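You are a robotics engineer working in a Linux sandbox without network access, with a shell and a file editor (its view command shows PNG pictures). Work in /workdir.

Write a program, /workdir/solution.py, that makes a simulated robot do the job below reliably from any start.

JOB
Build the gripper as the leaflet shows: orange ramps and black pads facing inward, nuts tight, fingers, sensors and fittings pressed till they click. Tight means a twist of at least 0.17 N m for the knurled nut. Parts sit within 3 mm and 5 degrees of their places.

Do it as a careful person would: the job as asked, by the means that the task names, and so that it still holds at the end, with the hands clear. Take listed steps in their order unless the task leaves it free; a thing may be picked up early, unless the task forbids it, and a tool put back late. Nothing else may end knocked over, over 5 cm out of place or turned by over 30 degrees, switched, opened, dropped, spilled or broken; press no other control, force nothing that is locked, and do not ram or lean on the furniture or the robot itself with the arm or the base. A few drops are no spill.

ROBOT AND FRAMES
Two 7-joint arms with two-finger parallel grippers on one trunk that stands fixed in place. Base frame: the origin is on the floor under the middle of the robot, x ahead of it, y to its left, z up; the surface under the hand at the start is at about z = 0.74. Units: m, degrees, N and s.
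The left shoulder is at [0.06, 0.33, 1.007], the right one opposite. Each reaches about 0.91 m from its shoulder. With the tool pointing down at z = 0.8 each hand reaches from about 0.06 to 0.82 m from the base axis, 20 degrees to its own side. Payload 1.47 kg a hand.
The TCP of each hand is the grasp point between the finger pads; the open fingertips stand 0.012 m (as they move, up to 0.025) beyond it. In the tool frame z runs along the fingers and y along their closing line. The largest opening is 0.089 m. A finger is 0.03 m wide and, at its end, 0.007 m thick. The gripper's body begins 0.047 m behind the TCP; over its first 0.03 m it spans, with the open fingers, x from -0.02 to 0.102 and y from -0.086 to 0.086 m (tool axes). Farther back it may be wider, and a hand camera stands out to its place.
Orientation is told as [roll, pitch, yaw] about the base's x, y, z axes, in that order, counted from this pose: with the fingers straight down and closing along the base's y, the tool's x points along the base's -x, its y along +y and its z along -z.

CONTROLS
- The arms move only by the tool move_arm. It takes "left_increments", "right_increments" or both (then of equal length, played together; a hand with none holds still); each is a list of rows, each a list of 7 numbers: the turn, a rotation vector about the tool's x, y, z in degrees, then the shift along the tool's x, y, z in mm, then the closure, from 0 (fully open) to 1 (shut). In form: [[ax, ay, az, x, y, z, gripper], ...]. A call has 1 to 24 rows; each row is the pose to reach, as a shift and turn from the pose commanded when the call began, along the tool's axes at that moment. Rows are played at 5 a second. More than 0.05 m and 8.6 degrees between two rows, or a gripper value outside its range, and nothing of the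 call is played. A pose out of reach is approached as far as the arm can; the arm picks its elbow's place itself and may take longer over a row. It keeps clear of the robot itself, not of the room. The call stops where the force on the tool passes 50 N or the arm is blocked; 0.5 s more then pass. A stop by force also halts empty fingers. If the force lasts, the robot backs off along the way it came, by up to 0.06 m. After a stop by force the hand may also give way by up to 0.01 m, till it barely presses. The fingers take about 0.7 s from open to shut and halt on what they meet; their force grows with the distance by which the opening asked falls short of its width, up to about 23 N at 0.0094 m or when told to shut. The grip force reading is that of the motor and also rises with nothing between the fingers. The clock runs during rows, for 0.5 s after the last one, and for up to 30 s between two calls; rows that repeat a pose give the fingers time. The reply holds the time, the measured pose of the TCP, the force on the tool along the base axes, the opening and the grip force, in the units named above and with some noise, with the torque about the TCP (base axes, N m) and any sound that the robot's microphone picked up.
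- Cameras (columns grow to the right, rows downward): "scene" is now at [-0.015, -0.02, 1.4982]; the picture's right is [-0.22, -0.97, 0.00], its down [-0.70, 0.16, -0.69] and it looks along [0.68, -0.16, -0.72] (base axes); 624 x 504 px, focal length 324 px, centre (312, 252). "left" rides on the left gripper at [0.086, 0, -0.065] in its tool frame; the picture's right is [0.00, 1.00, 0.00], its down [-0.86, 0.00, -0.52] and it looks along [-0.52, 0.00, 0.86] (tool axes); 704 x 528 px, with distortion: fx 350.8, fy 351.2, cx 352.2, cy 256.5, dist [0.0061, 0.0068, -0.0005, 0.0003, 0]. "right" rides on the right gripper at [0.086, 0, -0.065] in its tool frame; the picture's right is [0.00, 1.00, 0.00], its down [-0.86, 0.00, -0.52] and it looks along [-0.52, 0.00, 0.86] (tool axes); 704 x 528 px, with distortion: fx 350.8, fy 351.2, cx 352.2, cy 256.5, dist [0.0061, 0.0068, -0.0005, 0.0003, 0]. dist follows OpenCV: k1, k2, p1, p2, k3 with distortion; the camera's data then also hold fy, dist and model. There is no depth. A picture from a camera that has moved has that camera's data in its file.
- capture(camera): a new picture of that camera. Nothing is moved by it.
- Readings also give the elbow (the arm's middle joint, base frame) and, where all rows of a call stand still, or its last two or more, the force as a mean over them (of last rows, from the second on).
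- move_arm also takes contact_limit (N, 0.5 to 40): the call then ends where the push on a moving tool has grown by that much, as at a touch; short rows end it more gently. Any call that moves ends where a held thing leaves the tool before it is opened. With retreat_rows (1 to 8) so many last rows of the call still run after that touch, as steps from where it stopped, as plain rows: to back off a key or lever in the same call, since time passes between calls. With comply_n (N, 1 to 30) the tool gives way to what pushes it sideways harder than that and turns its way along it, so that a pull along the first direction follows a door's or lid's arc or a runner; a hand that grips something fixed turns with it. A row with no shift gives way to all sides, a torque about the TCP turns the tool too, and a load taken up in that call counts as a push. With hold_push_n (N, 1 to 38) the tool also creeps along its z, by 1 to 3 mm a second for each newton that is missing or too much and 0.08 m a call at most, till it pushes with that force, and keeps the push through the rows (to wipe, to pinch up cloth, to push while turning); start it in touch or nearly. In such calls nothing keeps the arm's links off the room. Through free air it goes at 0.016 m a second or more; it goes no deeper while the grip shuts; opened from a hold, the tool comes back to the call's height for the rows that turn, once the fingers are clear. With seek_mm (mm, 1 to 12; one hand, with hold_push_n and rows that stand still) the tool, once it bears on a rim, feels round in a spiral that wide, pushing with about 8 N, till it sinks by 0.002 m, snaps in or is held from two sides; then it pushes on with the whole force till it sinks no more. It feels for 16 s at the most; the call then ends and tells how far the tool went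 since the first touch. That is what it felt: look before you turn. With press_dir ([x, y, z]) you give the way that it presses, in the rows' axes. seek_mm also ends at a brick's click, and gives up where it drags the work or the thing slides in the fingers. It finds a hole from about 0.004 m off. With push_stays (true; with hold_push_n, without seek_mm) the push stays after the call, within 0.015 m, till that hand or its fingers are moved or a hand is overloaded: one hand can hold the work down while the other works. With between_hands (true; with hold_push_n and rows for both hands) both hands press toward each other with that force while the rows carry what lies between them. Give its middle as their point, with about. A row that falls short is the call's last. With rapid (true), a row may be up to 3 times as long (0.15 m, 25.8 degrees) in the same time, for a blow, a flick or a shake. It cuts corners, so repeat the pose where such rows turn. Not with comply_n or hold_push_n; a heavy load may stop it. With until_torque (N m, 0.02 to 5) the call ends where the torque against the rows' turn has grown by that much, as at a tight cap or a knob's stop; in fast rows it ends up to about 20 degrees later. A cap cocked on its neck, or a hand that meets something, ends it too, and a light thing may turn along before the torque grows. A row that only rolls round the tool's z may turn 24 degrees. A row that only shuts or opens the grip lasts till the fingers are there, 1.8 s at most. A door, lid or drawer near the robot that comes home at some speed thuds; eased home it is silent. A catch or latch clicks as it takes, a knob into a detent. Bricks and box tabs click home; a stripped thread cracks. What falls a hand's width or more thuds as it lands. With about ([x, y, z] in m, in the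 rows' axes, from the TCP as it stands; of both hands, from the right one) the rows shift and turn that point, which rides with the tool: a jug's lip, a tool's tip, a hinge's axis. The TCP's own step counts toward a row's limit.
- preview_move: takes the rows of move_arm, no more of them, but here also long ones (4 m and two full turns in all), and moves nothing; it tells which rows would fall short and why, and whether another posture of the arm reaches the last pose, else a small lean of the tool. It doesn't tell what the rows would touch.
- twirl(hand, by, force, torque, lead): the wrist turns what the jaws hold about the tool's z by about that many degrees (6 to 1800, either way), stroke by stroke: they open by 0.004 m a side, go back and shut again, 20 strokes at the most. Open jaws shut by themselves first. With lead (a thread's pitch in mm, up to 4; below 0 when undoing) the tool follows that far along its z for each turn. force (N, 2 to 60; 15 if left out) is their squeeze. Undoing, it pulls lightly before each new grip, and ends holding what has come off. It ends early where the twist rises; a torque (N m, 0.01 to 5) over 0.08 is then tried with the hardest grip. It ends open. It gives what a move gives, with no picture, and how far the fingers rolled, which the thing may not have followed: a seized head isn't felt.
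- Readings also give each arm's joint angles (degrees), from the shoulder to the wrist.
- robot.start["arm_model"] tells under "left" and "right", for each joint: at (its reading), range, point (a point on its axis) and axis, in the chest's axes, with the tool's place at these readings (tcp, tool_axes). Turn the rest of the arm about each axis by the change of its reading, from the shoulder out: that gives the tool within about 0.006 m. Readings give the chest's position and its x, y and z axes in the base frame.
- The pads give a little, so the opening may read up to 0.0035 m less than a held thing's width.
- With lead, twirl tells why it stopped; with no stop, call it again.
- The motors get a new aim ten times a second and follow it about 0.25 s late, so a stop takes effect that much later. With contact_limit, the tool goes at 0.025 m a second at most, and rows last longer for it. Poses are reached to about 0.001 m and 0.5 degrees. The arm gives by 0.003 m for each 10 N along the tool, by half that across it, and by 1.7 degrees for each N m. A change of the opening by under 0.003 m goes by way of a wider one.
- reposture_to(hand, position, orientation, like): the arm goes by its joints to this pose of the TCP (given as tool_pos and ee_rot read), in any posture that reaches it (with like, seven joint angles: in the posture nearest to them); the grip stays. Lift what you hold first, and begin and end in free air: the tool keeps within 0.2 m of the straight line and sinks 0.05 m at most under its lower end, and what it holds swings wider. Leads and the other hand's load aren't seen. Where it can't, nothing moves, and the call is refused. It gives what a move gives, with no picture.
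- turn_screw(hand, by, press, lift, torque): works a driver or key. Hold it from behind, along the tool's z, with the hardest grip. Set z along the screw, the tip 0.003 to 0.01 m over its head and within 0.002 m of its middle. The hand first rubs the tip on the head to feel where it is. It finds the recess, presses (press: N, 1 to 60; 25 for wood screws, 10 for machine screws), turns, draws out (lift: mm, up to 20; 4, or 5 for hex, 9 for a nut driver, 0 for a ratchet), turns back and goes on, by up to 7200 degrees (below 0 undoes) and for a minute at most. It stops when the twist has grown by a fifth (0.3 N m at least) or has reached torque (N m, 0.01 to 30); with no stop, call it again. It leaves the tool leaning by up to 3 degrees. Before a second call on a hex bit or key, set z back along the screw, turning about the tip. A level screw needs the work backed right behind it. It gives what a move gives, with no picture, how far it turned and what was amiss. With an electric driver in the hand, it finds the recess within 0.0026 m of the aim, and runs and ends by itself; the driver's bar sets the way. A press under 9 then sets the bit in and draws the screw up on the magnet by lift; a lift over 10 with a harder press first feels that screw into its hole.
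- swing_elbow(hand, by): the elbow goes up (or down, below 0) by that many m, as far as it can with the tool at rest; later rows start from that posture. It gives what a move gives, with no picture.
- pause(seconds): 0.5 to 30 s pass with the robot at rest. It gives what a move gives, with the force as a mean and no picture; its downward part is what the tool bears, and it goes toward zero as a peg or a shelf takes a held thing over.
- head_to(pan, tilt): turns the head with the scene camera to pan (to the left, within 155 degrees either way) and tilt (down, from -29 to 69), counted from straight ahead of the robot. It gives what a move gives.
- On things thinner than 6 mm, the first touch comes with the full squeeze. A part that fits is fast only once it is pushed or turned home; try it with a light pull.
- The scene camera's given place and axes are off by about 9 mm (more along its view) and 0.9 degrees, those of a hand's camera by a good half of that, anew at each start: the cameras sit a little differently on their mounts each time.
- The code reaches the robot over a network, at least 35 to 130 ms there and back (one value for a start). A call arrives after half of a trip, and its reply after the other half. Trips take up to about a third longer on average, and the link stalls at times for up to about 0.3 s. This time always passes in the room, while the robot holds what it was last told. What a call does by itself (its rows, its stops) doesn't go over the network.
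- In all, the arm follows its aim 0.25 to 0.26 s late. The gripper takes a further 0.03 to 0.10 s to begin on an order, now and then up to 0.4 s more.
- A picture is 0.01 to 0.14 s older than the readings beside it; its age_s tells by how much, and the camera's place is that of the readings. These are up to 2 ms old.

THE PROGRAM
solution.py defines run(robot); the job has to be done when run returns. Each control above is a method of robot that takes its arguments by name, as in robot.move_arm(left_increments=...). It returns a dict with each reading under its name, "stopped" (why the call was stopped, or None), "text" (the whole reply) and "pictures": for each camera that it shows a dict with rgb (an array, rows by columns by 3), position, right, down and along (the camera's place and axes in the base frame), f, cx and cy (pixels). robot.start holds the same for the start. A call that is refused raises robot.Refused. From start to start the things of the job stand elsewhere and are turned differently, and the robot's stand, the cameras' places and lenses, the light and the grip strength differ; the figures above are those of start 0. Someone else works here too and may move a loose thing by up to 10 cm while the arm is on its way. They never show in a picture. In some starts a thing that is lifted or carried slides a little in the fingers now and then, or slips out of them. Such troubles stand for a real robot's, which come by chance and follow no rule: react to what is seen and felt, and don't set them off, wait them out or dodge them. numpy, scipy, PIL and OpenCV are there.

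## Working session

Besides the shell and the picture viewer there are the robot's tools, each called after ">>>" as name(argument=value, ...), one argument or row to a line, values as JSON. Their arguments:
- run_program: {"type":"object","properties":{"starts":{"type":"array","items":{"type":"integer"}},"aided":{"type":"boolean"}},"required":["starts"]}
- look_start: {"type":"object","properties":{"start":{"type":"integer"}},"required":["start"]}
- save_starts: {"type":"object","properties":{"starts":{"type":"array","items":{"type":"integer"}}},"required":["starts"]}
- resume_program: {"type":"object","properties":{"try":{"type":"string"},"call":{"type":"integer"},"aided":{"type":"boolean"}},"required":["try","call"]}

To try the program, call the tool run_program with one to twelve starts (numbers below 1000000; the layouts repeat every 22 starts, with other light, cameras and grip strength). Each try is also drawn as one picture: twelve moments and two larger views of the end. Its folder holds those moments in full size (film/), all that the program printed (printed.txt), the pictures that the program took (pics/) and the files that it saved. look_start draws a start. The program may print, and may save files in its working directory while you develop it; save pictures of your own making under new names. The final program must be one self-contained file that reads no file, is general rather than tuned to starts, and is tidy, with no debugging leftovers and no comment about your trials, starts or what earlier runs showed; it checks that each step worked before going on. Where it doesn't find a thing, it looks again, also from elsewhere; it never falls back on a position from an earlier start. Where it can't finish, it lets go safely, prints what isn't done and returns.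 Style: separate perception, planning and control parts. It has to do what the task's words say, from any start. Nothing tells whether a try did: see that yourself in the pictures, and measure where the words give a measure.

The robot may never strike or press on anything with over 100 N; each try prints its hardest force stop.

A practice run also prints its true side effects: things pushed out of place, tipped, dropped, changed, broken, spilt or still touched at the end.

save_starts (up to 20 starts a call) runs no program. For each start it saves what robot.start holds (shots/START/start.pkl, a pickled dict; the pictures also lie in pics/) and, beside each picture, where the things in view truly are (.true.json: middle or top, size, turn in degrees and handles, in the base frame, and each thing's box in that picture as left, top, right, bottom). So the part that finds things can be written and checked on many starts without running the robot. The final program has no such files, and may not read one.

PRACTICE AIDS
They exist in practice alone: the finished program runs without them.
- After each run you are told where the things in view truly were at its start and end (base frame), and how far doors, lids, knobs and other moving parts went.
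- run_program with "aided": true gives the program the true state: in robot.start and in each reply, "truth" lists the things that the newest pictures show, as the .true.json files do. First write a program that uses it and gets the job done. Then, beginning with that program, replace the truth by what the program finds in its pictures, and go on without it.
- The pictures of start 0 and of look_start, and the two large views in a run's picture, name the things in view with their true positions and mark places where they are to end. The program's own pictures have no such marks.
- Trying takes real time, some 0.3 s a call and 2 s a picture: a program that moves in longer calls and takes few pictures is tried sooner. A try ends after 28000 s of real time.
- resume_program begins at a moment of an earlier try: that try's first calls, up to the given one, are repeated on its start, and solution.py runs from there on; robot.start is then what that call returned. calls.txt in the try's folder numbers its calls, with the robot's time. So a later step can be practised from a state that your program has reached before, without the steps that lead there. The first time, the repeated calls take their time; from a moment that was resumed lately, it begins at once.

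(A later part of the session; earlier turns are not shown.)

```bash
cd /workdir && cat src/d_vision.py src/e_body.py
```

```text
# ======================================================================================================================
# Perception: pictures and edge fitting
# ======================================================================================================================


@dataclass(eq=False)
class Mount:
    """Where a hand camera sits, in the tool's frame, and how it sees the table's colour."""
    seat: np.ndarray
    table_tint: np.ndarray = None
    table_brightness: float = 0.0


def stated_pose(picture):
    axes = Rotation.from_matrix(np.array([picture[key] for key in ("right", "down", "along")]).T).as_matrix()
    return frame(1000 * np.asarray(picture["position"]), axes)


class View:
    """A hand camera's picture, with the pose and the opening of that hand."""

    def __init__(self, picture, mount, tool, opening):
        self.rgb, self.mount, self.tool = picture["rgb"], mount, tool
        self.hand = hand_shape(round(opening))
        self.focal = np.array([picture["f"], picture.get("fy", picture["f"])])
        self.centre = np.array([picture["cx"], picture["cy"]])
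        self.distortion = np.asarray(picture.get("dist", np.zeros(5)), float)
        self.size = np.array(self.rgb.shape[1::-1])
        self.tones = cv2.GaussianBlur(self.rgb.astype(np.float32), (0, 0), 0.7)
        self.open_sight = np.ones(self.rgb.shape[:2], np.uint8)
        for solid in self.hand.solids[:6]:
            self.paint(self.open_sight, solid.points, inverse(mount.seat), 0)
        self.open_sight = cv2.erode(self.open_sight, np.ones((5, 5), np.uint8)) > 0

    @property
    def pose(self):
        return self.tool @ self.mount.seat

    @property
    def eye(self):
        return self.pose[:3, 3]

    def paint(self, canvas, points, relative, value, corner=(0, 0)):
        """Fills the silhouette of a solid's points; `relative` is its pose in the camera's axes."""
        pixels = (self.pixels(carry(relative, points)) - corner) * 16
        cv2.fillConvexPoly(canvas, cv2.convexHull(pixels.round().astype(np.int32)), value, cv2.LINE_8, 4)

    def shows(self, pixels, border=3):
        """Which pixels lie in the picture and aren't covered by the hand's own fingers."""
        columns, rows = pixels[..., 0], pixels[..., 1]
        inside = (columns > border) & (rows > border) & (columns < self.size[0] - 1 - border) & (rows < self.size[1] - 1 - border)
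        return inside & sample(self.open_sight, pixels)

    def sees(self, points):
        local = carry(inverse(self.pose), points)
        return (local[:, 2] > 20) & self.shows(self.pixels(local))

    def pixels(self, points):
        """Projects points that are given in the camera's axes."""
        x, y = (np.clip(points[:, i] / np.maximum(points[:, 2], 1.0), -3, 3) for i in (0, 1))
        k1, k2, p1, p2, k3 = self.distortion
        r = np.minimum(x * x + y * y, 2.5)
        radial = 1 + r * (k1 + r * (k2 + r * k3))
        bent = np.c_[x * radial + 2 * p1 * x * y + p2 * (r + 2 * x * x), y * radial + 2 * p2 * x * y + p1 * (r + 2 * y * y)]
        return bent * self.focal + self.centre

    def project(self, points):
        return self.pixels(carry(inverse(self.pose), np.reshape(points, (-1, 3))))

    def rays(self, pixels):
        matrix = np.array([[self.focal[0], 0, self.centre[0]], [0, self.focal[1], self.centre[1]], [0, 0, 1]])
        flat = cv2.undistortPoints(np.asarray(pixels, float).reshape(-1, 1, 2), matrix, self.distortion).reshape(-1, 2)
        return np.c_[flat, np.ones(len(flat))] @ self.pose[:3, :3].T

    def on_level(self, pixels, z):
        """The points at height z that these pixels show."""
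        eye, rays = self.eye, self.rays(pixels)
        return eye + rays * ((z - eye[2]) / np.minimum(rays[:, 2], -0.05))[:, None]


def sample(image, pixels):
    """The image's values at the nearest pixels."""
    columns, rows = (np.clip(np.rint(pixels[..., i]).astype(int), 0, image.shape[1 - i] - 1) for i in (0, 1))
    return image[rows, columns]


@dataclass
class Outline:
    """The visible edge samples of a shape in one view."""
    points: np.ndarray
    pixels: np.ndarray
    normals: np.ndarray
    signs: np.ndarray


def outline(view, shape, relative, blockers=()):
    """`relative` is the shape's pose in the camera's axes; blockers are (shape, pose in the base frame)."""
    samples = shape.edges(inverse(relative)[:3, 3])
    local = carry(relative, samples[:, :3])
    pixels = view.pixels(local)
    tangents = view.pixels(carry(relative, samples[:, :3] + samples[:, 3:6])) - pixels
    keep = view.shows(pixels) & (local[:, 2] > 20)
    keep &= np.linalg.norm(tangents, axis=1) * local[:, 2] > 0.25 * view.focal[0]
    for blocker, pose in blockers:
        into = inverse(pose) @ view.pose
        keep[keep] = ~blocker.hides(carry(into, local[keep]), into[:3, 3], -0.5)
    samples, pixels, normals = samples[keep], pixels[keep], unit(tangents[keep])[:, ::-1] * (1, -1)
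    toward_bright = view.pixels(carry(relative, samples[:, :3] + samples[:, 6:])) - pixels
    return Outline(samples[:, :3], pixels, normals, np.sign((toward_bright * normals).sum(axis=1).round(4)))


def find_edges(view, line, reach):
    """For each sample, the offset along its normal of the likeliest edge within reach (px), and its strength."""
    if not len(line.pixels):
        return np.zeros(0), np.zeros(0)
    steps = np.arange(-np.ceil(reach) - 1.5, np.ceil(reach) + 1.6, 0.5)
    across = line.pixels[:, None] + steps[:, None] * line.normals[:, None]
    along = line.normals[:, None, ::-1] * (1, -1)
    profile = sum(cv2.remap(view.tones, (across + k * along).astype(np.float32), None, cv2.INTER_CUBIC,
                            borderMode=cv2.BORDER_REPLICATE) for k in (-1, 0, 1)) / 3
    slope = profile[:, 2:] - profile[:, :-2]
    grey = slope.mean(axis=2)
    power = np.sqrt(grey ** 2 + 4 * ((slope - grey[..., None]) ** 2).sum(axis=2))
    power = np.where(line.signs[:, None] * grey < 0, 0, power)
    level = profile.mean(axis=(1, 2))[:, None] + 25
    before, here, after = power[:, :-2], power[:, 1:-1], power[:, 2:]
    offsets = steps[2:-2] + 0.25 * (after - before) / np.maximum(2 * here - before - after, 1e-3)
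    strength = np.where((here >= before) & (here > after), here / level, 0)
    appeal = np.sqrt(strength) * np.exp(-0.5 * (np.clip(offsets, -50, 50) / reach) ** 2)
    rows, best = np.arange(len(here)), appeal.argmax(axis=1)
    strength = strength[rows, best]
    return np.where(strength > 0, offsets[rows, best], 0), strength


def trust(strength):
    return np.clip((strength - 0.015) / 0.06, 0, 1)


def fit_edges(shape, views, relative, spread, blockers=(), reaches=(4, 3, 2, 1.5, 1.2)):
    """Finds the parameters x for which the shape, at relative(x, view), lies on the pictures' edges.

    `spread` tells how far each parameter may be from zero. Returns x, its covariance and the share of the
    visible edges that was found.
    """
    spread = np.asarray(spread, float)
    x, support, normal = np.zeros(len(spread)), 0.0, np.diag(spread ** -2.0)
    for reach in reaches:
        slopes, misses, weights = [], [], []
        for view in views:
            line = outline(view, shape, relative(x, view), blockers)
            offsets, strength = find_edges(view, line, reach)
            moved = [view.pixels(carry(relative(x + 0.01 * e, view), line.points)) - line.pixels for e in np.eye(len(x))]
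            slopes.append(100 * (np.array(moved) * line.normals).sum(axis=2).T)
            misses.append(offsets)
            weights.append(trust(strength))
        slopes, misses, weights = np.vstack(slopes), np.concatenate(misses), np.concatenate(weights)
        if not len(misses):
            break
        step = np.zeros(len(x))
        for scale in reach * np.array([1.0, 0.6, 0.4, 0.3, 0.3]):
            robust = weights / (1 + ((misses - slopes @ step) / scale) ** 2) / 1.5
            normal = slopes.T @ (robust[:, None] * slopes) + np.diag(spread ** -2.0)
            step = np.linalg.solve(normal, slopes.T @ (robust * misses) - x / spread ** 2)
        x = x + step
        support = float(np.mean(weights * (np.abs(misses - slopes @ step) < 1.0)))
    return x, np.linalg.inv(normal), support



def edge_support(shape, pose, views, blockers=()):
    """The share of the shape's visible edges that the pictures show at this pose."""
    found = [np.zeros(0)]
    for view in views:
        offsets, strength = find_edges(view, outline(view, shape, inverse(view.pose) @ pose, blockers), 1.5)
        found.append(trust(strength) * (np.abs(offsets) < 1.2))
    found = np.concatenate(found)
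    return found.sum() / max(len(found), 20)


# ======================================================================================================================
# Perception: the body and the cameras
# ======================================================================================================================


def rim_template(yaw, cell):
    """The body from above: bright rims on black, without its mean."""
    fine, reach = 4, int(100 / cell)
    picture, area = (np.zeros((fine * (2 * reach + 1),) * 2, np.float32) for _ in range(2))

    def plan(points):
        return np.rint(fine * ((points @ turn(Z, yaw).T)[:, 1::-1] / cell + reach + 0.5) - 0.5).astype(np.int32)

    for solid in BODY.solids[2:4]:
        cv2.fillConvexPoly(area, cv2.convexHull(plan(solid.points)), 1)
    for solid in BODY.solids[4:]:
        if solid.points[:, 2].max() < BAR_LEVEL:
            hull = cv2.convexHull(plan(solid.points))
            filled = cv2.fillConvexPoly(np.zeros_like(area), hull, 1)
            picture += filled * cv2.polylines(np.zeros_like(area), [hull], True, 1, int(5.5 * fine / cell))
    picture, area = (cv2.resize(image, None, fx=1 / fine, fy=1 / fine, interpolation=cv2.INTER_AREA) for image in (picture, area))
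    return cv2.GaussianBlur(picture, (0, 0), 1.0), (area > 0.5).astype(np.float32)


def upright_step(step):
    """A step of x, y, z and yaw as one of all six."""
    return np.r_[step[:3], 0, 0, step[3]]


def find_body(view, table, near=None, cell=2.0):
    """Searches one picture for the rims of the body. Returns its pose and the share of the rims' edges found there."""
    if near is None:
        xs, ys, yaws = np.arange(250, 1000, cell), np.arange(-550, 550, cell), range(0, 360, 5)
    else:
        xs, ys, yaws = *(near[i, 3] + np.arange(-124, 124, cell) for i in (0, 1)), [bearing(near[:, 0])]
    grid = np.stack([*np.meshgrid(xs, ys, indexing="ij"), np.full((len(xs), len(ys)), table + 54)], axis=-1)
    pixels = view.project(grid).reshape(len(xs), len(ys), 2)
    grey = np.log(cv2.remap(view.tones.mean(axis=2), pixels.astype(np.float32), None, cv2.INTER_LINEAR) + 12)
    ridges = np.where(view.shows(pixels), grey - cv2.GaussianBlur(grey, (0, 0), 3), 0).astype(np.float32)
    guesses = []
    for yaw in yaws:
        picture, area = rim_template(yaw, cell)
        kernel = (picture - cv2.GaussianBlur(picture, (0, 0), 3)) * area
        energy = cv2.filter2D(ridges ** 2, -1, area) + 0.01 * area.sum()
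        match = cv2.filter2D(ridges, -1, kernel) / np.sqrt(energy * (kernel ** 2).sum())
        i, j = np.unravel_index(match.argmax(), match.shape)
        guesses.append((match[i, j], xs[i], ys[j], yaw))
    fits = []
    for (_, x, y, yaw), flip in itertools.product(sorted(guesses, reverse=True)[:3], (0, 180) if near is None else (0,)):
        guess = frame((x, y, table), turn(Z, yaw + flip))
        step, _, support = fit_edges(BODY, [view], lambda p, v: inverse(v.pose) @ nudged(guess, upright_step(p)),
                                     (5, 5, 8, 3), reaches=(5, 4, 3, 3, 2, 1.5, 1.2))
        pose = nudged(guess, upright_step(step))
        fits.append((support * len(outline(view, BODY, inverse(view.pose) @ pose).pixels) / len(BODY.samples), pose))
    support, pose = max(fits, key=lambda fit: fit[0])
    return pose, support


def calibrate(views, body):
    """Finds the body's pose and the cameras' true seats together, from pictures of the body all round.

    Returns the body's pose, and for each mount how many of its pictures agree with the result.
    """
    mounts = list(dict.fromkeys(view.mount for view in views))
    spread = np.r_[20, 20, 10, 3, np.tile((4, 4, 8, 1, 1, 1), len(mounts))]
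    sightings = [(view, *find_body(view, body[2, 3], near=body)) for view in views]
    sightings = [(view, inverse(view.pose) @ pose) for view, pose, support in sightings if support > 0.4]

    def seat(x, mount):
        at = 4 + 6 * mounts.index(mount)
        return mount.seat @ nudged(np.eye(4), x[at:at + 6])

    def relative(x, view):
        return inverse(view.tool @ seat(x, view.mount)) @ nudged(body, upright_step(x))

    def misses(x):
        points = BODY.samples[::12, :3]
        return np.concatenate([(view.pixels(carry(relative(x, view), points)) - view.pixels(carry(seen, points))).ravel()
                               for view, seen in sightings] + [x / spread])

    rough = least_squares(misses, np.zeros(len(spread)), loss="soft_l1").x
    fine = rough + fit_edges(BODY, views, lambda x, view: relative(rough + x, view), spread, reaches=(3, 2, 1.5, 1.2, 1.2))[0]
    body = nudged(body, upright_step(fine))
    for mount in mounts:
        mount.seat = seat(fine, mount)
    agreeing = [view.mount for view in views if edge_support(BODY, body, [view]) > 0.5]
    return body, {mount: agreeing.count(mount) for mount in mounts}
```

```bash
cd /workdir && cat src/f_parts.py
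```

```text
# ======================================================================================================================
# Perception: the loose parts
# ======================================================================================================================

UNKNOWN, TABLE, GREY, DARK, RED, ORANGE, YELLOW, GREEN, BLUE = range(9)
HUES = {RED: (-18, 30), ORANGE: (-48, -18), YELLOW: (-105, -48), GREEN: (-180, -105), BLUE: (90, 165)}
REACH_PX = 48
NEUTRAL_TINT = np.array([0.13, 0.08])

# How well each pixel label speaks for a surface of a model. The flanks of steel mirror the table.
REWARDS = {colour: np.array([0] + [rewards.get(label, -0.8) for label in range(1, 9)], np.float32) for colour, rewards in {
    "steel": {GREY: 1, TABLE: 0, DARK: -0.3}, "white": {GREY: 1, DARK: -0.5}, "black": {DARK: 2, GREY: -0.2},
    "red": {RED: 1, ORANGE: 0.5, DARK: 0}, "orange": {ORANGE: 3, RED: 2, YELLOW: 0.5, GREY: -0.2, TABLE: -0.5},
    "yellow": {YELLOW: 1, DARK: 0}, "brass": {YELLOW: 1, DARK: 0, GREY: 0}, "green": {GREEN: 1, YELLOW: 0, DARK: 0},
    "blue": {BLUE: 1, DARK: 0}}.items()}
MAIN_LABEL = {PISTON: YELLOW, BUSH: YELLOW, JAW: GREY, NUT: GREY, FINGER: GREY, BAR: BLUE, BLUE_FITTING: BLUE,
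              RED_FITTING: RED, SENSOR: GREEN}


@dataclass(eq=False)
class Part:
    kind: Kind
    pose: np.ndarray

    @property
    def middle(self):
        return carry(self.pose, self.kind.shape.middle)

    @property
    def thing(self):
        return self.kind.shape, self.pose


CELL = 2.5


def table_grid(body, cell=CELL):
    """Points of the table top round the body, in rows of equal x."""
    xs, ys = body[0, 3] + np.arange(-330, 330, cell), body[1, 3] + np.arange(-460, 460, cell)
    return np.stack([*np.meshgrid(xs, ys, indexing="ij"), np.full((len(xs), len(ys)), body[2, 3])], axis=-1)


def log_colours(tones):
    """The tint (red and blue against green) and the brightness, both as logarithms."""
    logs = np.log(tones + 6)
    return logs[..., [0, 2]] - logs[..., 1:2], logs.max(axis=-1)


def table_colour(views, body):
    """The commonest tint of the table round the body in one camera's pictures, and its brightness."""
    points = table_grid(body, 6.0).reshape(-1, 3)
    points = points[(np.abs(points - body[:3, 3]) < (190, 250, 1)).all(axis=1)]
    tints, brightness = log_colours(np.vstack([sample(view.tones, view.project(points[view.sees(points)])) for view in views]))
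    tint = np.median(tints, axis=0)
    for width in (0.1, 0.05, 0.03):
        alike = np.linalg.norm(tints - tint, axis=1) < width
        tint = np.median(tints[alike], axis=0)
    return tint, np.median(brightness[alike])


def label_pixels(view):
    tint, brightness = log_colours(view.tones)
    tint, brightness = tint - view.mount.table_tint, brightness - view.mount.table_brightness
    strength, hue = np.linalg.norm(tint, axis=-1), np.degrees(np.arctan2(tint[..., 1], tint[..., 0]))
    labels = np.where(tint @ NEUTRAL_TINT > 0.4 * NEUTRAL_TINT @ NEUTRAL_TINT, GREY, TABLE).astype(np.uint8)
    labels[brightness < np.where(labels == GREY, -1.15, -1.3)] = DARK
    for label, (low, high) in HUES.items():
        labels[(hue >= low) & (hue < high) & (strength > (0.3 if label in (RED, ORANGE) else 0.22))] = label
    labels[~view.open_sight] = UNKNOWN
    return labels


class Evidence:
    """The labelled pixels of some pictures, less those that known things explain."""

    def __init__(self, views, known=()):
        self.labels, self.known = {view: label_pixels(view) for view in views}, []
        for thing in known:
            self.explain(*thing)

    def explain(self, shape, pose):
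        self.known.append((shape, pose))
        for view, labels in self.labels.items():
            relative = inverse(view.pose) @ pose
            for colour in {solid.colour for solid in shape.solids}:
                area = np.zeros_like(labels)
                for solid in shape.solids:
                    if solid.colour == colour and carry(relative, solid.points)[:, 2].min() > 5:
                        view.paint(area, solid.points, relative, 1)
                expected = REWARDS[colour] > 0
                expected[[TABLE, GREY, DARK]] = True
                labels[(area > 0) & expected[labels]] = UNKNOWN
                expected[TABLE] = False
                labels[(cv2.dilate(area, np.ones((5, 5), np.uint8)) > 0) & expected[labels]] = UNKNOWN

    def confine(self, ground):
        """Drops the grey of whatever lies beyond the table's free top: floor, leaflets, other furniture."""
        for view, labels in self.labels.items():
            pixels = np.mgrid[1.5:view.size[1]:4, 1.5:view.size[0]:4][::-1].reshape(2, -1).T
            beyond = ~ground.holds(view.on_level(pixels, ground.z), 2).reshape(-(-view.size[1] // 4), -1)
            beyond = cv2.resize(beyond.astype(np.uint8), tuple(view.size), interpolation=cv2.INTER_NEAREST) > 0
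            labels[beyond & (labels <= DARK)] = UNKNOWN

    def votes(self, points):
        """For each point, how many pictures show each label there."""
        flat = points.reshape(-1, 3)
        counts = np.zeros((len(flat), 9), np.float32)
        for view, labels in self.labels.items():
            seen = np.flatnonzero(view.sees(flat))
            counts[seen, sample(labels, view.project(flat[seen]))] += 1
        return counts.reshape(*points.shape[:-1], 9)

    def best_views(self, point, count=7):
        shown = [view for view, labels in self.labels.items()
                 if view.sees(point[None])[0] and sample(labels, view.project(point))[0] != UNKNOWN]
        return sorted(shown, key=lambda view: np.linalg.norm(view.eye - point))[:count]

    def match(self, kind, pose, views, shifts=np.zeros((1, 3))):
        """For each shift of the part: its silhouettes' reward in mm², and how well they fit (1 at best)."""
        reward, spill, area = np.zeros((3, len(shifts)))
        middle = carry(pose, kind.shape.middle)
        colours = sorted({solid.colour for solid in kind.shape.solids} | {"white"})
        rewards = np.concatenate([REWARDS[colour] for colour in colours])
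        for view in views:
            relative = inverse(view.pose) @ pose
            local = carry(relative, kind.shape.points)
            if local[:, 2].min() < 20:
                continue
            pixels, scale = view.pixels(local), carry(relative, kind.shape.middle)[2] / view.focal[0]
            corner, rim = np.floor(pixels.min(axis=0)).astype(int) - 12, 2 * int(min(3 / scale, 8) + 1.5) + 1
            canvas = np.zeros(np.ceil(pixels.max(axis=0) - corner + 12).astype(int)[::-1], np.uint8)
            for solid in kind.shape.far_to_near(inverse(relative)[:3, 3]):
                view.paint(canvas, solid.points, relative, 2 + colours.index(solid.colour), corner)
                if solid.colour == "steel":
                    heights = solid.points @ pose[2, :3]
                    view.paint(canvas, solid.points[heights > heights.max() - 1.9], relative, 2 + colours.index("white"), corner)
            inner, outer = (cv2.dilate(canvas, np.ones((size, size), np.uint8)) > 0 for size in (3, rim))
            canvas[outer & ~inner] = 1
            stride = 1 + int(np.sqrt(canvas.size / 2500))
            rows, columns = np.nonzero(canvas[::stride, ::stride])
            left, top = corner - REACH_PX
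            patch = cv2.warpAffine(self.labels[view], np.array([[1.0, 0, -left], [0, 1, -top]]),
                                   tuple(np.array(canvas.shape[::-1]) + 2 * REACH_PX), flags=cv2.INTER_NEAREST)
            moves = np.clip(np.rint(view.project(middle + shifts) - view.project(middle)).astype(int) + REACH_PX, 0, 2 * REACH_PX)
            labels = patch.ravel()[(moves @ (1, patch.shape[1]))[:, None] + stride * (rows * patch.shape[1] + columns)]
            cases = labels + 9 * canvas[rows * stride, columns * stride] + 64 * np.arange(len(shifts))[:, None]
            areas = np.bincount(cases.ravel(), minlength=64 * len(shifts)).reshape(-1, 64) * (scale * stride) ** 2
            inside = areas[:, 18:18 + len(rewards)]
            reward += inside @ rewards
            area += inside @ ((rewards != 0) + 0.25 * (rewards == 0) * (np.arange(len(rewards)) % 9 != UNKNOWN))
            spill += areas[:, 9 + MAIN_LABEL[kind]]
        return reward - 0.5 * spill, (reward - 1.5 * spill) / np.maximum(area, 100)

    def shows_ramp(self, pose, views):
        """Whether the orange ramp is seen where a jaw at this pose has it; None if that place is out of sight."""
        *others, ramp = JAW.shape.solids
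        points = (ramp.points + ramp.points.mean(axis=0)) / 2
        labels = [np.zeros(0, int)]
        for view in views:
            eye = carry(inverse(pose), view.eye)
            shown = carry(pose, points[np.all([np.isinf(solid.entry(points, eye - points, -0.3)) for solid in others], axis=0)])
            labels.append(sample(self.labels[view], view.project(shown[view.sees(shown)])))
        labels = np.concatenate(labels)
        labels = labels[labels != UNKNOWN]
        return np.isin(labels, (ORANGE, RED)).mean() > 0.35 if len(labels) >= 4 else None


class Ground:
    """A map of the table round the body: where its top is, and the leaflets that lean at the back."""

    def __init__(self, evidence, body):
        self.grid, self.z = table_grid(body), body[2, 3]
        votes = evidence.votes(self.grid)
        green = (votes[..., TABLE] > 0.3 * votes[..., 1:].sum(axis=-1)).astype(np.uint8)
        green = cv2.morphologyEx(green, cv2.MORPH_OPEN, np.ones((3, 3), np.uint8))
        _, regions, stats, _ = cv2.connectedComponentsWithStats(green, connectivity=4)
        green = (regions == 1 + stats[1:, cv2.CC_STAT_AREA].argmax()).astype(np.uint8)
        top = cv2.fillConvexPoly(np.zeros_like(green), cv2.convexHull(cv2.findNonZero(green)), 1)
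        self.bare, columns = green > 0, top.mean(axis=0) > 0.3
        behind = (self.grid[..., 0] > body[0, 3] + 100) & columns & (green == 0)
        behind = cv2.morphologyEx(behind.astype(np.uint8), cv2.MORPH_OPEN, np.ones((21, 21), np.uint8))
        count, regions, stats, _ = cv2.connectedComponentsWithStats(behind, connectivity=4)
        self.leaflets = []
        for number in range(1, count):
            region = regions == number
            front = int(np.percentile(region.argmax(axis=0)[region.any(axis=0)], 30))
            foot = self.grid[min(front + 6, len(top) - 1), region[min(front + 6, len(top) - 1)]]
            if len(foot) and stats[number, cv2.CC_STAT_TOP] + stats[number, cv2.CC_STAT_HEIGHT] == len(top):
                self.leaflets.append(leaflet_shape(self.grid[front, 0, 0] - CELL, foot[:, 1].min(), foot[:, 1].max(), self.z))
                top[front:] &= ~region[front:]
        self.inset = cv2.distanceTransform(np.pad(top, 1), cv2.DIST_L2, 3)[1:-1, 1:-1] * CELL

    def cells(self, points):
        """The column and row of the map at each point."""
        return (points - self.grid[0, 0])[..., 1::-1] / CELL

    def holds(self, points, margin=0.0):
        """Which points lie over the table's top, at least so far from its edge."""
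        return sample(self.inset, self.cells(points)) > max(margin, CELL)

    def clutter(self, evidence, things):
        """Points of whatever else stands on the table: places through which no picture shows its top."""
        points, found = self.grid[self.holds(self.grid, 14)], [np.zeros((0, 3))]
        for height in (4, 9, 14, 20, 28, 36, 44, 52, 60):
            votes = evidence.votes(points + height * Z)
            solid = votes[:, TABLE + 1:].sum(axis=1)
            points = points[(solid >= 2) & (votes[:, TABLE] < 0.15 * solid)]
            found.append(points + height * Z)
        found = np.vstack(found)
        return found[np.min([shape.distance(carry(inverse(pose), found)) for shape, pose in things], axis=0) > 3]


def refined(kind, pose, views, blockers=(), loose=False):
    """The pose fitted to the pictures' edges: along the table, or, if loose, in all six ways."""
    middle = carry(pose, kind.shape.middle)
    about, rest = frame(middle), frame(-middle) @ pose
    spread = (4, 4, 4, 8, 8, 8) if loose else (3, 3, 0.01, 0.01, 0.01, 10)
    step = fit_edges(kind.shape, views, lambda x, view: inverse(view.pose) @ nudged(about, x) @ rest, spread, blockers)[0]
    return nudged(about, step) @ rest


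SURE, LIKELY, CLOSE_UP = 0.7, 0.55, 0.6


def likeness(evidence, kind, pose, views):
    """How well the pictures show this part, by colours and edges; about 1 at best."""
    score = (min(evidence.match(kind, pose, views)[1][0], 1.0) + edge_support(kind.shape, pose, views, evidence.known)) / 2
    return score + ({True: 0.05, None: -0.05, False: -0.2}[evidence.shows_ramp(pose, views)] if kind is JAW else 0)


def guesses(kind, spot, upright):
    """Rough poses of a part whose middle is over a spot of the table."""
    if kind is BAR:
        rests = [frame(lift * Z, turn(Y, tilt)) @ kind.rests[0] for lift, tilt in ((0, 0), (14, 0), (9, 30), (9, -30))]
        return [frame(spot, turn(Z, yaw)) @ rest for rest in rests for yaw in range(0, 180, 5)] if upright else []
    rests = kind.rests[:1] if upright else kind.rests[1:]
    return [frame(spot, turn(Z, yaw)) @ rest for rest in rests
            for yaw in (range(0, 360, 15) if abs(rest[2, 2]) < 0.9 else range(0, 360 // kind.symmetry, 15) if kind.symmetry else (0,))]


def identify(evidence, spot, kinds, upright, leeway=8.0):
    """The part that best explains the pictures near a spot of the table, with how well it does."""
    views = evidence.best_views(spot + 8 * Z)
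    steps = np.linspace(-leeway, leeway, 9)
    shifts = np.array([(x, y, 0) for x in steps for y in steps])
    found = []
    for kind in kinds if views else ():
        ranked = []
        for pose in guesses(kind, spot, upright):
            rewards = evidence.match(kind, pose, views[:4], shifts)[0]
            ranked.append((rewards.max(), shifted(pose, shifts[rewards.argmax()])))
        for reward, pose in sorted(ranked, key=lambda entry: -entry[0])[:3]:
            if reward > 0:
                for _ in range(3 if kind is BAR else 1):
                    pose = refined(kind, pose, views, evidence.known, loose=kind is BAR)
                if kind is BAR and carry(pose, kind.shape.points)[:, 2].max() < spot[2] + 8.5:
                    pose = settled(kind, pose, spot[2])
                found.append((likeness(evidence, kind, pose, views) - (0 if upright else 0.05), Part(kind, pose)))
    return max(found, key=lambda entry: entry[0], default=(0.0, None))


def colour_spots(evidence, points):
    """Places in a piece of the table's grid where the pictures agree on a part's colour, with the kinds that may be there."""
    spots = []
    for height in (4, 9, 15):
        votes = evidence.votes(points + height * Z)
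        seen = votes[..., 1:].sum(axis=-1)
        for label, share in [(label, 0.75) for label in set(MAIN_LABEL.values())] + [(GREY, 0.5)]:
            agreed = (votes[..., label] >= 2) & (votes[..., label] > share * seen)
            _, _, stats, centres = cv2.connectedComponentsWithStats(agreed.astype(np.uint8))
            for area, (column, row) in zip(stats[1:, cv2.CC_STAT_AREA] * CELL ** 2, centres[1:]):
                kinds = [kind for kind in KINDS if MAIN_LABEL[kind] == label and
                         (2500 < area < 9000 if kind is BAR else 50 < area < 2500)]
                if kinds:
                    spots.append((kinds != [BAR], -share, -area, points[0, 0] + CELL * np.array([row, column, 0]), kinds))
    distinct = []
    for *_, spot, kinds in sorted(spots, key=lambda entry: entry[:3]):
        if not any(np.linalg.norm(spot - other) < 7 and kinds == same for other, same in distinct):
            distinct.append((spot, kinds))
    return distinct


def find_parts(evidence, ground, wanted):
    """The loose parts that the pictures show on the table; `wanted` lists a kind for each part that is sought."""
    wanted, found, doubtful = list(wanted), [], []

    def taken(point):
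        return any(part.kind.shape.distance(carry(inverse(part.pose), point)) < 3 for part in found)

    def accept(part):
        found.append(part)
        wanted.remove(part.kind)
        evidence.explain(*part.thing)

    for upright in (True, False):
        for spot, kinds in colour_spots(evidence, ground.grid) if wanted else ():
            if set(kinds) & set(wanted) and ground.holds(spot) and not taken(spot + 9 * Z):
                score, part = identify(evidence, spot, [kind for kind in kinds if kind in wanted], upright)
                if score > SURE:
                    accept(part)
                elif score > LIKELY:
                    doubtful.append((score, part))
    for _, part in sorted(doubtful, key=lambda entry: -entry[0]):
        if part.kind in wanted and not taken(part.middle):
            accept(part)
    return found


@dataclass(eq=False)
class Bench:
    """What is known of the workplace."""
    body: np.ndarray
    ground: Ground = None
    clutter: np.ndarray = field(default_factory=lambda: np.zeros((0, 3)))
    loose: list = field(default_factory=list)
    filled: list = field(default_factory=list)

    @property
    def assembly(self):
        return [(BODY, self.body)] + [(seat.kind.shape, self.body @ seat.pose) for seat in self.filled]

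    def things(self, without=None):
        return self.assembly + [part.thing for part in self.loose if part is not without]

    def unfitted(self):
        """A kind for each part that isn't in its seat yet."""
        return [kind for kind in KINDS for _ in range(kind.count - sum(seat.kind is kind for seat in self.filled))]

    def map(self, views):
        """Finds the table, the loose parts and the clutter anew."""
        for mount in {view.mount for view in views}:
            mount.table_tint, mount.table_brightness = table_colour([view for view in views if view.mount is mount], self.body)
        evidence = Evidence(views, self.assembly)
        self.ground = Ground(evidence, self.body)
        evidence.confine(self.ground)
        self.loose = find_parts(evidence, self.ground, self.unfitted())
        self.clutter = self.ground.clutter(evidence, evidence.known)


def locate(view, part, bench):
    """The pose at which a close view shows a loose part, near where it was last; None if it isn't there."""
    evidence, kind = Evidence([view], bench.things(without=part)), part.kind
    pose = refined(kind, part.pose, [view], evidence.known)
    if likeness(evidence, kind, pose, [view]) > CLOSE_UP:
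        return pose
    steps = np.linspace(-12, 12, 13)
    shifts = np.array([(x, y, 0) for x in steps for y in steps])
    poses = []
    for yaw in (0, -4, 4, -10, 10):
        pose = frame(part.middle, turn(Z, yaw)) @ frame(-part.middle) @ part.pose
        poses.append(refined(kind, shifted(pose, shifts[evidence.match(kind, pose, [view], shifts)[0].argmax()]), [view], evidence.known))
    score, pose = max(((likeness(evidence, kind, pose, [view]), pose) for pose in poses), key=lambda entry: entry[0])
    return pose if score > CLOSE_UP else None


def pose_in_hand(view, kind, held):
    """The pose of a held part in the tool's frame, which may have slid along the pads, and the share of its edges found."""
    middle = carry(held, kind.shape.middle)

    def slid(x):
        return nudged(frame(middle), np.r_[x[0], x[3], x[1], 0, x[2], 0]) @ frame(-middle) @ held

    def fit(guess):
        step, _, support = fit_edges(kind.shape, [view], lambda x, _: inverse(view.mount.seat) @ slid(guess + x), (2, 2, 4, 0.3))
        return slid(guess + step), support

    pose, support = fit(np.zeros(4))
    if support > 0.7:
        return pose, support
    others = [fit(np.array([x, z, pitch, 0.0])) for x, z, pitch in itertools.product((-4, 0, 4), (-3, 0, 3, 6), (-12, 0, 12))]
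    return max([(pose, support + 0.05)] + others, key=lambda entry: entry[1])


def shows_seated(views, seat, bench):
    """Whether the pictures show a part in this seat."""
    pose, others = bench.body @ seat.pose, [thing for thing, other in zip(bench.assembly, [None] + bench.filled) if other is not seat]
    return edge_support(seat.kind.shape, pose, views, others) > 0.1
```

```bash
cd /workdir && cat src/g_space.py src/h_plan.py
```

```text
# ======================================================================================================================
# Planning: reach, free space and routes
# ======================================================================================================================

ARM_LENGTH, WRIST_BACK, WRIST_ASIDE = 638.0, 247.0, 76.0
ROLL_MIDDLE, ROLL_RANGE = 157.0, 142.0
WRIST = Shape([box(both(50), both(50), both(50))], outlined=[])


class Reach:
    """Which tool poses one arm can take, and which way round its wrist gets from one to the next."""

    def __init__(self, side, shoulder):
        self.side, self.sign, self.shoulder = side, (1 if side == "right" else -1), np.asarray(shoulder, float)

    def wrist(self, pose):
        """Where the wrist's bending joint is: behind the hand, and off its axis toward the shoulder."""
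        behind, axis = pose[:3, 3] - WRIST_BACK * pose[:3, 2], pose[:3, 2]
        return behind + WRIST_ASIDE * unit(np.cross(axis, np.cross(self.shoulder - behind, axis)))

    def stretch(self, pose):
        return np.linalg.norm(self.wrist(pose) - self.shoulder)

    def middle_yaw(self, pose):
        return bearing(pose[:3, 3] - WRIST_BACK * pose[:3, 2] - self.shoulder) - self.sign * ROLL_MIDDLE

    def roll(self, pose):
        """How far the last joint is from the middle of its range."""
        return self.sign * wrapped(self.middle_yaw(pose) - yaw_and_lean(pose[:3, :3])[0])

    def allows(self, pose):
        return 260 < self.stretch(pose) < ARM_LENGTH and abs(self.roll(pose)) < ROLL_RANGE

    def strain(self, pose):
        """A cost that grows toward the ends of the arm's range."""
        return (self.roll(pose) / 90) ** 2 + max(0.0, self.stretch(pose) - 590, (400 - self.stretch(pose)) / 2) / 25

    def between(self, a, b, step=40.0, roll=None, twist=8.0):
        """Poses from a (left out) to b in even steps. `roll` is the last joint's reading at a, where known."""
        (yaw_a, lean_a), (yaw_b, lean_b) = yaw_and_lean(a[:3, :3]), yaw_and_lean(b[:3, :3])
        near_a = self.middle_yaw(a) - self.sign * (self.roll(a) if roll is None else roll)
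        near_b = self.middle_yaw(b) - self.sign * self.roll(b)
        yaw_a, yaw_b = near_a + wrapped(yaw_a - near_a), near_b + wrapped(yaw_b - near_b)
        swing = abs(yaw_b - yaw_a) + np.linalg.norm(lean_b - lean_a)
        count = max(1, int(np.ceil(max(np.linalg.norm(b[:3, 3] - a[:3, 3]) / step, swing / twist))))
        return [frame(a[:3, 3] + s * (b[:3, 3] - a[:3, 3]), attitude(yaw_a + s * (yaw_b - yaw_a), lean_a + s * (lean_b - lean_a)))
                for s in np.arange(1, count + 1) / count]


class Space:
    """What a hand and its load must keep clear of: the table, known things and other clutter."""

    def __init__(self, floor, things=(), clutter=np.zeros((0, 3))):
        self.floor, self.things = floor, [(shape, inverse(pose), carry(pose, shape.middle)) for shape, pose in things]
        self.points = np.vstack([clutter] + [carry(pose, shape.wires) for shape, pose in things])

    @classmethod
    def on(cls, bench, without=None):
        return cls(bench.ground.z, bench.things(without) + [(leaflet, np.eye(4)) for leaflet in bench.ground.leaflets], bench.clutter)

    def headroom(self, shape, pose):
        return carry(pose, shape.points)[:, 2].min() - self.floor

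    def gap(self, shape, pose, enough=15.0):
        """The shape's distance from everything but the table, up to `enough`."""
        corners, gap = carry(pose, shape.points), enough
        bounds = corners.min(axis=0) - enough, corners.max(axis=0) + enough
        near = carry(inverse(pose), self.points[((self.points > bounds[0]) & (self.points < bounds[1])).all(axis=1)])
        for solid in shape.solids if len(near) else ():
            gap = solid.distance(near[((near > solid.bounds[0] - gap) & (near < solid.bounds[1] + gap)).all(axis=1)]).min(initial=gap)
            if gap < 0:
                return gap
        for other, into, middle in self.things:
            close = corners[np.linalg.norm(corners - middle, axis=1) < other.radius + gap]
            if len(close):
                gap = min(gap, other.distance(carry(into, close)).min())
        return gap

    def clear(self, shapes, pose, margin):
        """`shapes` are (shape, its pose in the tool's frame)."""
        return all(self.headroom(shape, pose @ held) >= margin and self.gap(shape, pose @ held, margin + 1) >= margin
                   for shape, held in shapes)

    def admits(self, reach, pose):
        """Whether the arm can take this pose with its wrist free."""
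        return reach.allows(pose) and self.clear([(WRIST, np.eye(4))], frame(reach.wrist(pose)), 10)


def route(reach, space, shapes, start, goal, roll=None, margin=14.0):
    """Waypoints from start to goal: straight if that is free, else over the lowest free level. None if there is none."""
    def free(waypoints):
        poses = reach.between(start, waypoints[0], 12, roll)
        for a, b in zip(waypoints, waypoints[1:]):
            poses += reach.between(a, b, 12)
        ends = [min(np.linalg.norm(pose[:2, 3] - end[:2, 3]) + gap_between(pose, end)[1] for end in (start, goal)) for pose in poses]
        return all(reach.stretch(pose) < ARM_LENGTH + 8 and space.clear(shapes, pose, min(margin, 2 + end / 2))
                   for pose, end in zip(poses, ends))

    if free([goal]):
        return [goal]
    for rise in (0, 25, 50, 80, 120):
        level = max(start[2, 3], goal[2, 3]) + rise
        for inward in (0, 40):
            above = [shifted(end, (level - end[2, 3]) * Z - inward * unit((end[:3, 3] - reach.shoulder) * (1, 1, 0)))
                     for end in (start, goal)]
            if free(above + [goal]):
                return above + [goal]
    return None


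SIGHT = unit((-0.42, 0, 0.91))  # a line of sight, in the tool's frame, that passes well clear of the fingers
CAMERA = np.array([86.0, 0.0, -65.0])


def viewpoints(reach, space, target, heading, slant, distance, opening=FULL_OPENING):
    """Tool poses that look at a point, the best first: along a bearing, slanting from the vertical by about so much."""
    options = itertools.product(range(-90, 91, 15), range(-5, 50, 5), (0, 25, 50, 90))
    for aside, tried, back in sorted(options, key=lambda o: abs(o[0]) / 2 + abs(o[1] - slant) + o[2] / 3):
        across = turn(Z, heading + aside) @ Y
        rotation = attitude(heading + aside, across * (angle_between(SIGHT, Z) - tried))
        pose = frame(target - rotation @ ((distance + back) * SIGHT + CAMERA), rotation)
        if reach.allows(pose) and space.clear([(hand_shape(round(opening)), np.eye(4))], pose, 15):
            yield pose


# ======================================================================================================================
# Planning: grips and moves
# ======================================================================================================================

HOVER, OVER_SEAT, OVER_TABLE = 65.0, 14.0, 35.0
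TOLERANCES = ((10, 4.0), (7, 2.0), (5, 0.8))  # how much wider than a part the fingers open, and the least gap round them


@dataclass(eq=False)
class Grip:
    width: float
    tool: np.ndarray  # the tool's pose in the part's frame
    cost: float


@dataclass(eq=False)
class Move:
    """One arm takes a part to its seat or, without a seat, to a better place on the table."""
    reach: Reach
    part: Part
    grip: Grip
    opening: float
    way: np.ndarray  # the hand comes in against this direction and leaves along it
    cost: float
    goal: np.ndarray = None  # the part's pose in the end
    seat: Seat = None

    @property
    def grasp(self):
        return self.part.pose @ self.grip.tool

    @property
    def release(self):
        return self.goal @ self.grip.tool

    @property
    def rise(self):
        """How far above the goal the part arrives."""
        return self.seat.depth + OVER_SEAT if self.seat else OVER_TABLE


def fitting_grips(kind):
    """Grips from straight above that leave the fingers clear of the part's seat."""
    for rank, pinch in enumerate(kind.pinches):
        yaws = range(0, 360, 15) if pinch.axis is None else (pinch.axis - 90, pinch.axis + 90)
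        for yaw, offset in itertools.product(yaws, (0, -22, 22) if kind is BAR else (0,)) if pinch.tips else ():
            place = offset * attitude(yaw)[:, 0] + (pinch.tips + fingertip(pinch.width)) * Z
            yield Grip(pinch.width, frame(place, attitude(yaw)), rank + abs(offset) / 20)


def closing_lines(part, pinch):
    """Pairs of the pinched faces' normal and a line to close along, in the base frame."""
    axis = part.pose[:3, 2]
    if pinch.axis is not None:
        normals = [part.pose[:3, :3] @ turn(Z, pinch.axis + half) @ X for half in (0, 180)]
    elif abs(axis[2]) > 0.9:
        normals = [part.pose[:3, :3] @ turn(Z, yaw) @ X for yaw in range(0, 360, 15)]
    else:
        normals = [side * unit(np.cross(Z, axis)) for side in (-1, 1)]
    return [(normal, unit(normal * (1, 1, share))) for normal in normals if abs(normal[2]) < 0.65
            for share in ((1,) if abs(normal[2]) < 0.15 else (0.3, 0, 0.6))]


def landing(part, line):
    """How a part is best set down, with its middle over the origin: upright if it can be, else a quarter turn nearer to it."""
    rotation, axis = part.pose[:3, :3], part.pose[:3, 2]
    if axis[2] < -0.7:
        rotation = turn(line, 90) @ rotation
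    elif part.kind is not BAR or axis[2] > 0.98:
        rotation = turn(lean_of(axis), -1) @ rotation
    middle = rotation @ part.kind.shape.middle
    return frame((-middle[0], -middle[1], -(part.kind.shape.points @ rotation[2]).min()), rotation)


def grips_along(part, pinch, normal, rotation, offset, floor):
    """The grips with this rotation of the tool, from the deepest that the table allows to the least that gets a hold."""
    axis, line, along = part.pose[:3, 2], rotation[:, 1], rotation[:, 2]
    heights, sideways = np.arange(pinch.low + 0.5, pinch.high), np.arange(-pinch.breadth / 2, pinch.breadth / 2 + 0.1, 2.0)
    face = (heights[:, None, None] * axis + sideways[:, None] * np.cross(axis, normal)).reshape(-1, 3) + part.pose[:3, 3]
    faces = [face + side * pinch.width / 2 * normal for side in (-1, 1)]
    width = pinch.width * abs(normal @ line) + (pinch.high - pinch.low) * abs(axis @ line)
    hand, tip = hand_shape(round(width + 2)), fingertip(width)
    level = frame(face.mean(axis=0) + offset * rotation[:, 0] - tip * along, rotation)
    poses = level, shifted(landing(part, line), floor * Z) @ inverse(part.pose) @ level
    spare = np.where(hand.points[:, 2] > tip - 12, 1.2, 7.0)
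    deepest = min([12.0] + [(carry(pose, hand.points)[:, 2] - floor - spare).min() / max(-pose[2, 2], 0.1) for pose in poses])
    awkward = sum(angle_between(pose[:3, 2], -Z) for pose in poses) / 40 + abs(offset) / max(8, pinch.breadth / 4)
    for depth in np.arange(deepest, -11, -4.0):
        into = inverse(shifted(level, depth * along))
        covered = min(np.sum((np.abs(points[:, 0]) < 13.5) & (points[:, 2] < tip)) for points in (carry(into, f) for f in faces))
        if covered < (24 if pinch.breadth else 6):
            return
        if hand.distance(carry(into @ part.pose, part.kind.shape.wires)).min() > 0.2:
            yield Grip(width, inverse(into @ part.pose), awkward + 2 * max(0.0, 1 - covered / (90 if pinch.breadth else 13)))


def carrying_grips(part, floor):
    """Grips, leaning as need be, by which a part can be taken up as it lies and set down on the table; the plainest first."""
    pitches, offsets = (range(-15, 16, 15), (22, 45, 65)) if part.kind is BAR else (range(-60, 61, 10), (6, 11, 15, 18))
    options = [(abs(pitch) / 20 + rank, pinch, normal, line, pitch, side * offset)
               for pinch in part.kind.pinches for normal, line in closing_lines(part, pinch) for pitch in pitches
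               for rank, offset in enumerate((0, *offsets)) for side in ((-1, 1) if offset else (1,))
               if offset < 13 + pinch.breadth / 2]
    for _, pinch, normal, line, pitch, offset in sorted(options, key=lambda option: option[0]):
        along = turn(line, pitch) @ unit(line * line[2] - Z)
        yield from grips_along(part, pinch, normal, np.c_[np.cross(line, along), line, along], offset, floor)


class Planner:
    """Chooses the next move toward filling a seat."""

    def __init__(self, bench, reaches, failures=()):
        self.bench, self.reaches, self.failures = bench, reaches, list(failures)

    def avoid(self, reach, pose, cost=4.0):
        """Notes a tool pose at which something went wrong."""
        self.failures.append((reach, pose, cost))

    def strain(self, reach, pose):
        gaps = [(*gap_between(pose, failed), cost) for other, failed, cost in self.failures if other is reach]
        return reach.strain(pose) + sum(cost for distance, angle, cost in gaps if distance < 8 and angle < 25)

    def next_move(self, seat):
        parts = [part for part in self.bench.loose if part.kind is seat.kind]
        for tolerance in TOLERANCES:
            fittings = filter(None, (self.fitting(part, seat, tolerance) for part in parts))
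            stagings = filter(None, (self.staging(part, seat, tolerance) for part in parts))
            move = min(fittings, key=lambda move: move.cost, default=None) or next(stagings, None)
            if move:
                return move
        neighbours = [other for other in self.bench.loose if other not in parts and
                      any(other.kind.shape.distance(carry(inverse(other.pose), part.middle)) < 50 for part in parts)]
        return next(filter(None, (self.staging(other, None, tolerance) for tolerance in TOLERANCES for other in neighbours)), None)

    def pickups(self, space, part, grip, tolerance):
        """The moves, as yet without a goal, by which an arm can take the part by this grip."""
        (play, margin), grasp = tolerance, part.pose @ grip.tool
        reaches = [reach for reach in self.reaches if space.admits(reach, grasp)]
        wide, tight = hand_shape(round(grip.width + play)), hand_shape(round(grip.width))
        if not reaches or space.headroom(wide, grasp) < 0.5:
            return []
        gap = min(space.gap(hand, grasp, 10) for hand in (wide, tight))
        if gap < margin:
            return []
        touching = space.gap(part.kind.shape, part.pose)
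        away = unit((part.middle - space.points[np.linalg.norm(space.points - part.middle, axis=1).argmin()]) * (1, 1, 0))
        for way in unit([Z, -grasp[:3, 2], Z + 0.2 * away, Z + 0.6 * away, 0.3 * Z + away]):
            if all(space.gap(wide, shifted(grasp, far * way), margin) >= margin and
                   space.gap(part.kind.shape, shifted(part.pose, far * way)) >= min(margin, touching - 0.5 + far / 12)
                   for far in np.linspace(5, HOVER, 9)):
                moves = [Move(reach, part, grip, grip.width + play, way, grip.cost + (10 - gap) / 3 + self.strain(reach, grasp))
                         for reach in reaches if reach.allows(shifted(grasp, HOVER * way))]
                return [move for move in moves if np.isfinite(move.cost)]
        return []

    def arrival_cost(self, space, move, margin):
        """What it costs to set the part at the move's goal and let go; infinite if that can't be done."""
        pose, hand = move.release, hand_shape(round(move.opening))
        if not (space.admits(move.reach, pose) and move.reach.allows(shifted(pose, move.rise * Z))):
            return np.inf
        gap = min(space.gap(hand, shifted(pose, height * Z), 8) for height in (0, 12, 25, 40))
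        twirling = move.seat is not None and move.seat.fixing == "screw"
        return np.inf if gap < margin else (8 - gap) / 4 + self.strain(move.reach, pose) * (4 if twirling else 1)

    def fitting(self, part, seat, tolerance):
        """The best move that takes the part straight to the seat; None if there is none."""
        if part.pose[2, 2] < 0.98:
            return None
        space, place, symmetry = Space.on(self.bench, part), self.bench.body @ seat.pose, part.kind.symmetry
        goals = [place @ frame(rotation=turn(Z, yaw)) for yaw in range(0, 360, 360 // symmetry if symmetry else 15)]
        pickups = [move for grip in fitting_grips(part.kind) for move in self.pickups(space, part, grip, tolerance)]
        if not symmetry:
            pickups = [move for reach in self.reaches
                       for move in sorted((move for move in pickups if move.reach is reach), key=lambda move: move.cost)[:1]]
        moves = [replace(pickup, goal=goal, seat=seat) for pickup in pickups for goal in goals]
        for move in moves:
            move.cost += self.arrival_cost(space, move, 0.5) + np.linalg.norm(part.middle - place[:3, 3]) / 200
        return min((move for move in moves if np.isfinite(move.cost)), key=lambda move: move.cost, default=None)

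    def free_spots(self, space, part):
        """Roomy places on the table, the handiest first."""
        ground = self.bench.ground
        free = (ground.bare & (ground.inset > 15)).astype(np.uint8)
        columns, rows = np.clip(np.rint(ground.cells(space.points)), 0, np.array(free.shape[::-1]) - 1).astype(int).T
        free[rows, columns] = 0
        room, spots = cv2.distanceTransform(free, cv2.DIST_L2, 3)[::4, ::4] * CELL, ground.grid[::4, ::4]
        farther = np.max([np.linalg.norm(spots - reach.shoulder, axis=-1) for reach in self.reaches], axis=0)
        cost = 3 * np.maximum(60 - room, 0) + 0.5 * np.maximum(farther - 620, 0) + 0.1 * np.linalg.norm(spots - part.middle, axis=-1)
        chosen = []
        for spot in spots[room > 24][cost[room > 24].argsort()]:
            if len(chosen) < 40 and all(np.linalg.norm(spot - other) > 25 for other in chosen):
                chosen.append(spot)
        return chosen

    def staging(self, part, seat, tolerance):
        """A move to a free place on the table from which the part can go on to the seat; None if there is none."""
        space = Space.on(self.bench, part)
        pickups = (move for grip in carrying_grips(part, space.floor) for move in self.pickups(space, part, grip, tolerance))
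        pickups = sorted(itertools.islice(pickups, 60), key=lambda move: move.cost)[:12:2]
        return next(filter(None, (self.to_table(pickup, seat) for pickup in pickups)), None)

    def to_table(self, pickup, seat):
        """The same pickup, with a free place on the table as its goal; None if there is none."""
        part, space = pickup.part, Space.on(self.bench, pickup.part)
        for spot in self.free_spots(space, part):
            goals = [frame(spot, turn(Z, yaw)) @ landing(part, pickup.grasp[:3, 1]) for yaw in range(0, 360, 20)]
            moves = [replace(pickup, goal=goal, seat=None) for goal in goals if self.has_room(space, part.kind.shape, goal)]
            moves = sorted(((self.arrival_cost(space, move, 5), move) for move in moves), key=lambda entry: entry[0])
            moves = [(cost + self.onward_cost(move, seat), move) for cost, move in moves[:8 if part.kind.symmetry else 1] if cost < np.inf]
            cost, move = min(moves, key=lambda entry: entry[0], default=(np.inf, None))
            if cost < np.inf:
                return move
        return None

    def has_room(self, space, shape, pose):
        ground, points = self.bench.ground, carry(pose, shape.wires)
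        return (ground.holds(points, 20) & sample(ground.bare, ground.cells(points))).all() and space.gap(shape, pose) >= 12

    def onward_cost(self, move, seat):
        """What it costs to fit the part from where this move leaves it."""
        if seat is None or move.goal[2, 2] < 0.5:
            return 0.0
        staged = Part(move.part.kind, settled(move.part.kind, move.goal, self.bench.ground.z))
        bench = replace(self.bench, loose=[staged if part is move.part else part for part in self.bench.loose])
        fitting = Planner(bench, self.reaches, self.failures).fitting(staged, seat, TOLERANCES[0])
        return fitting.cost if fitting else np.inf
```

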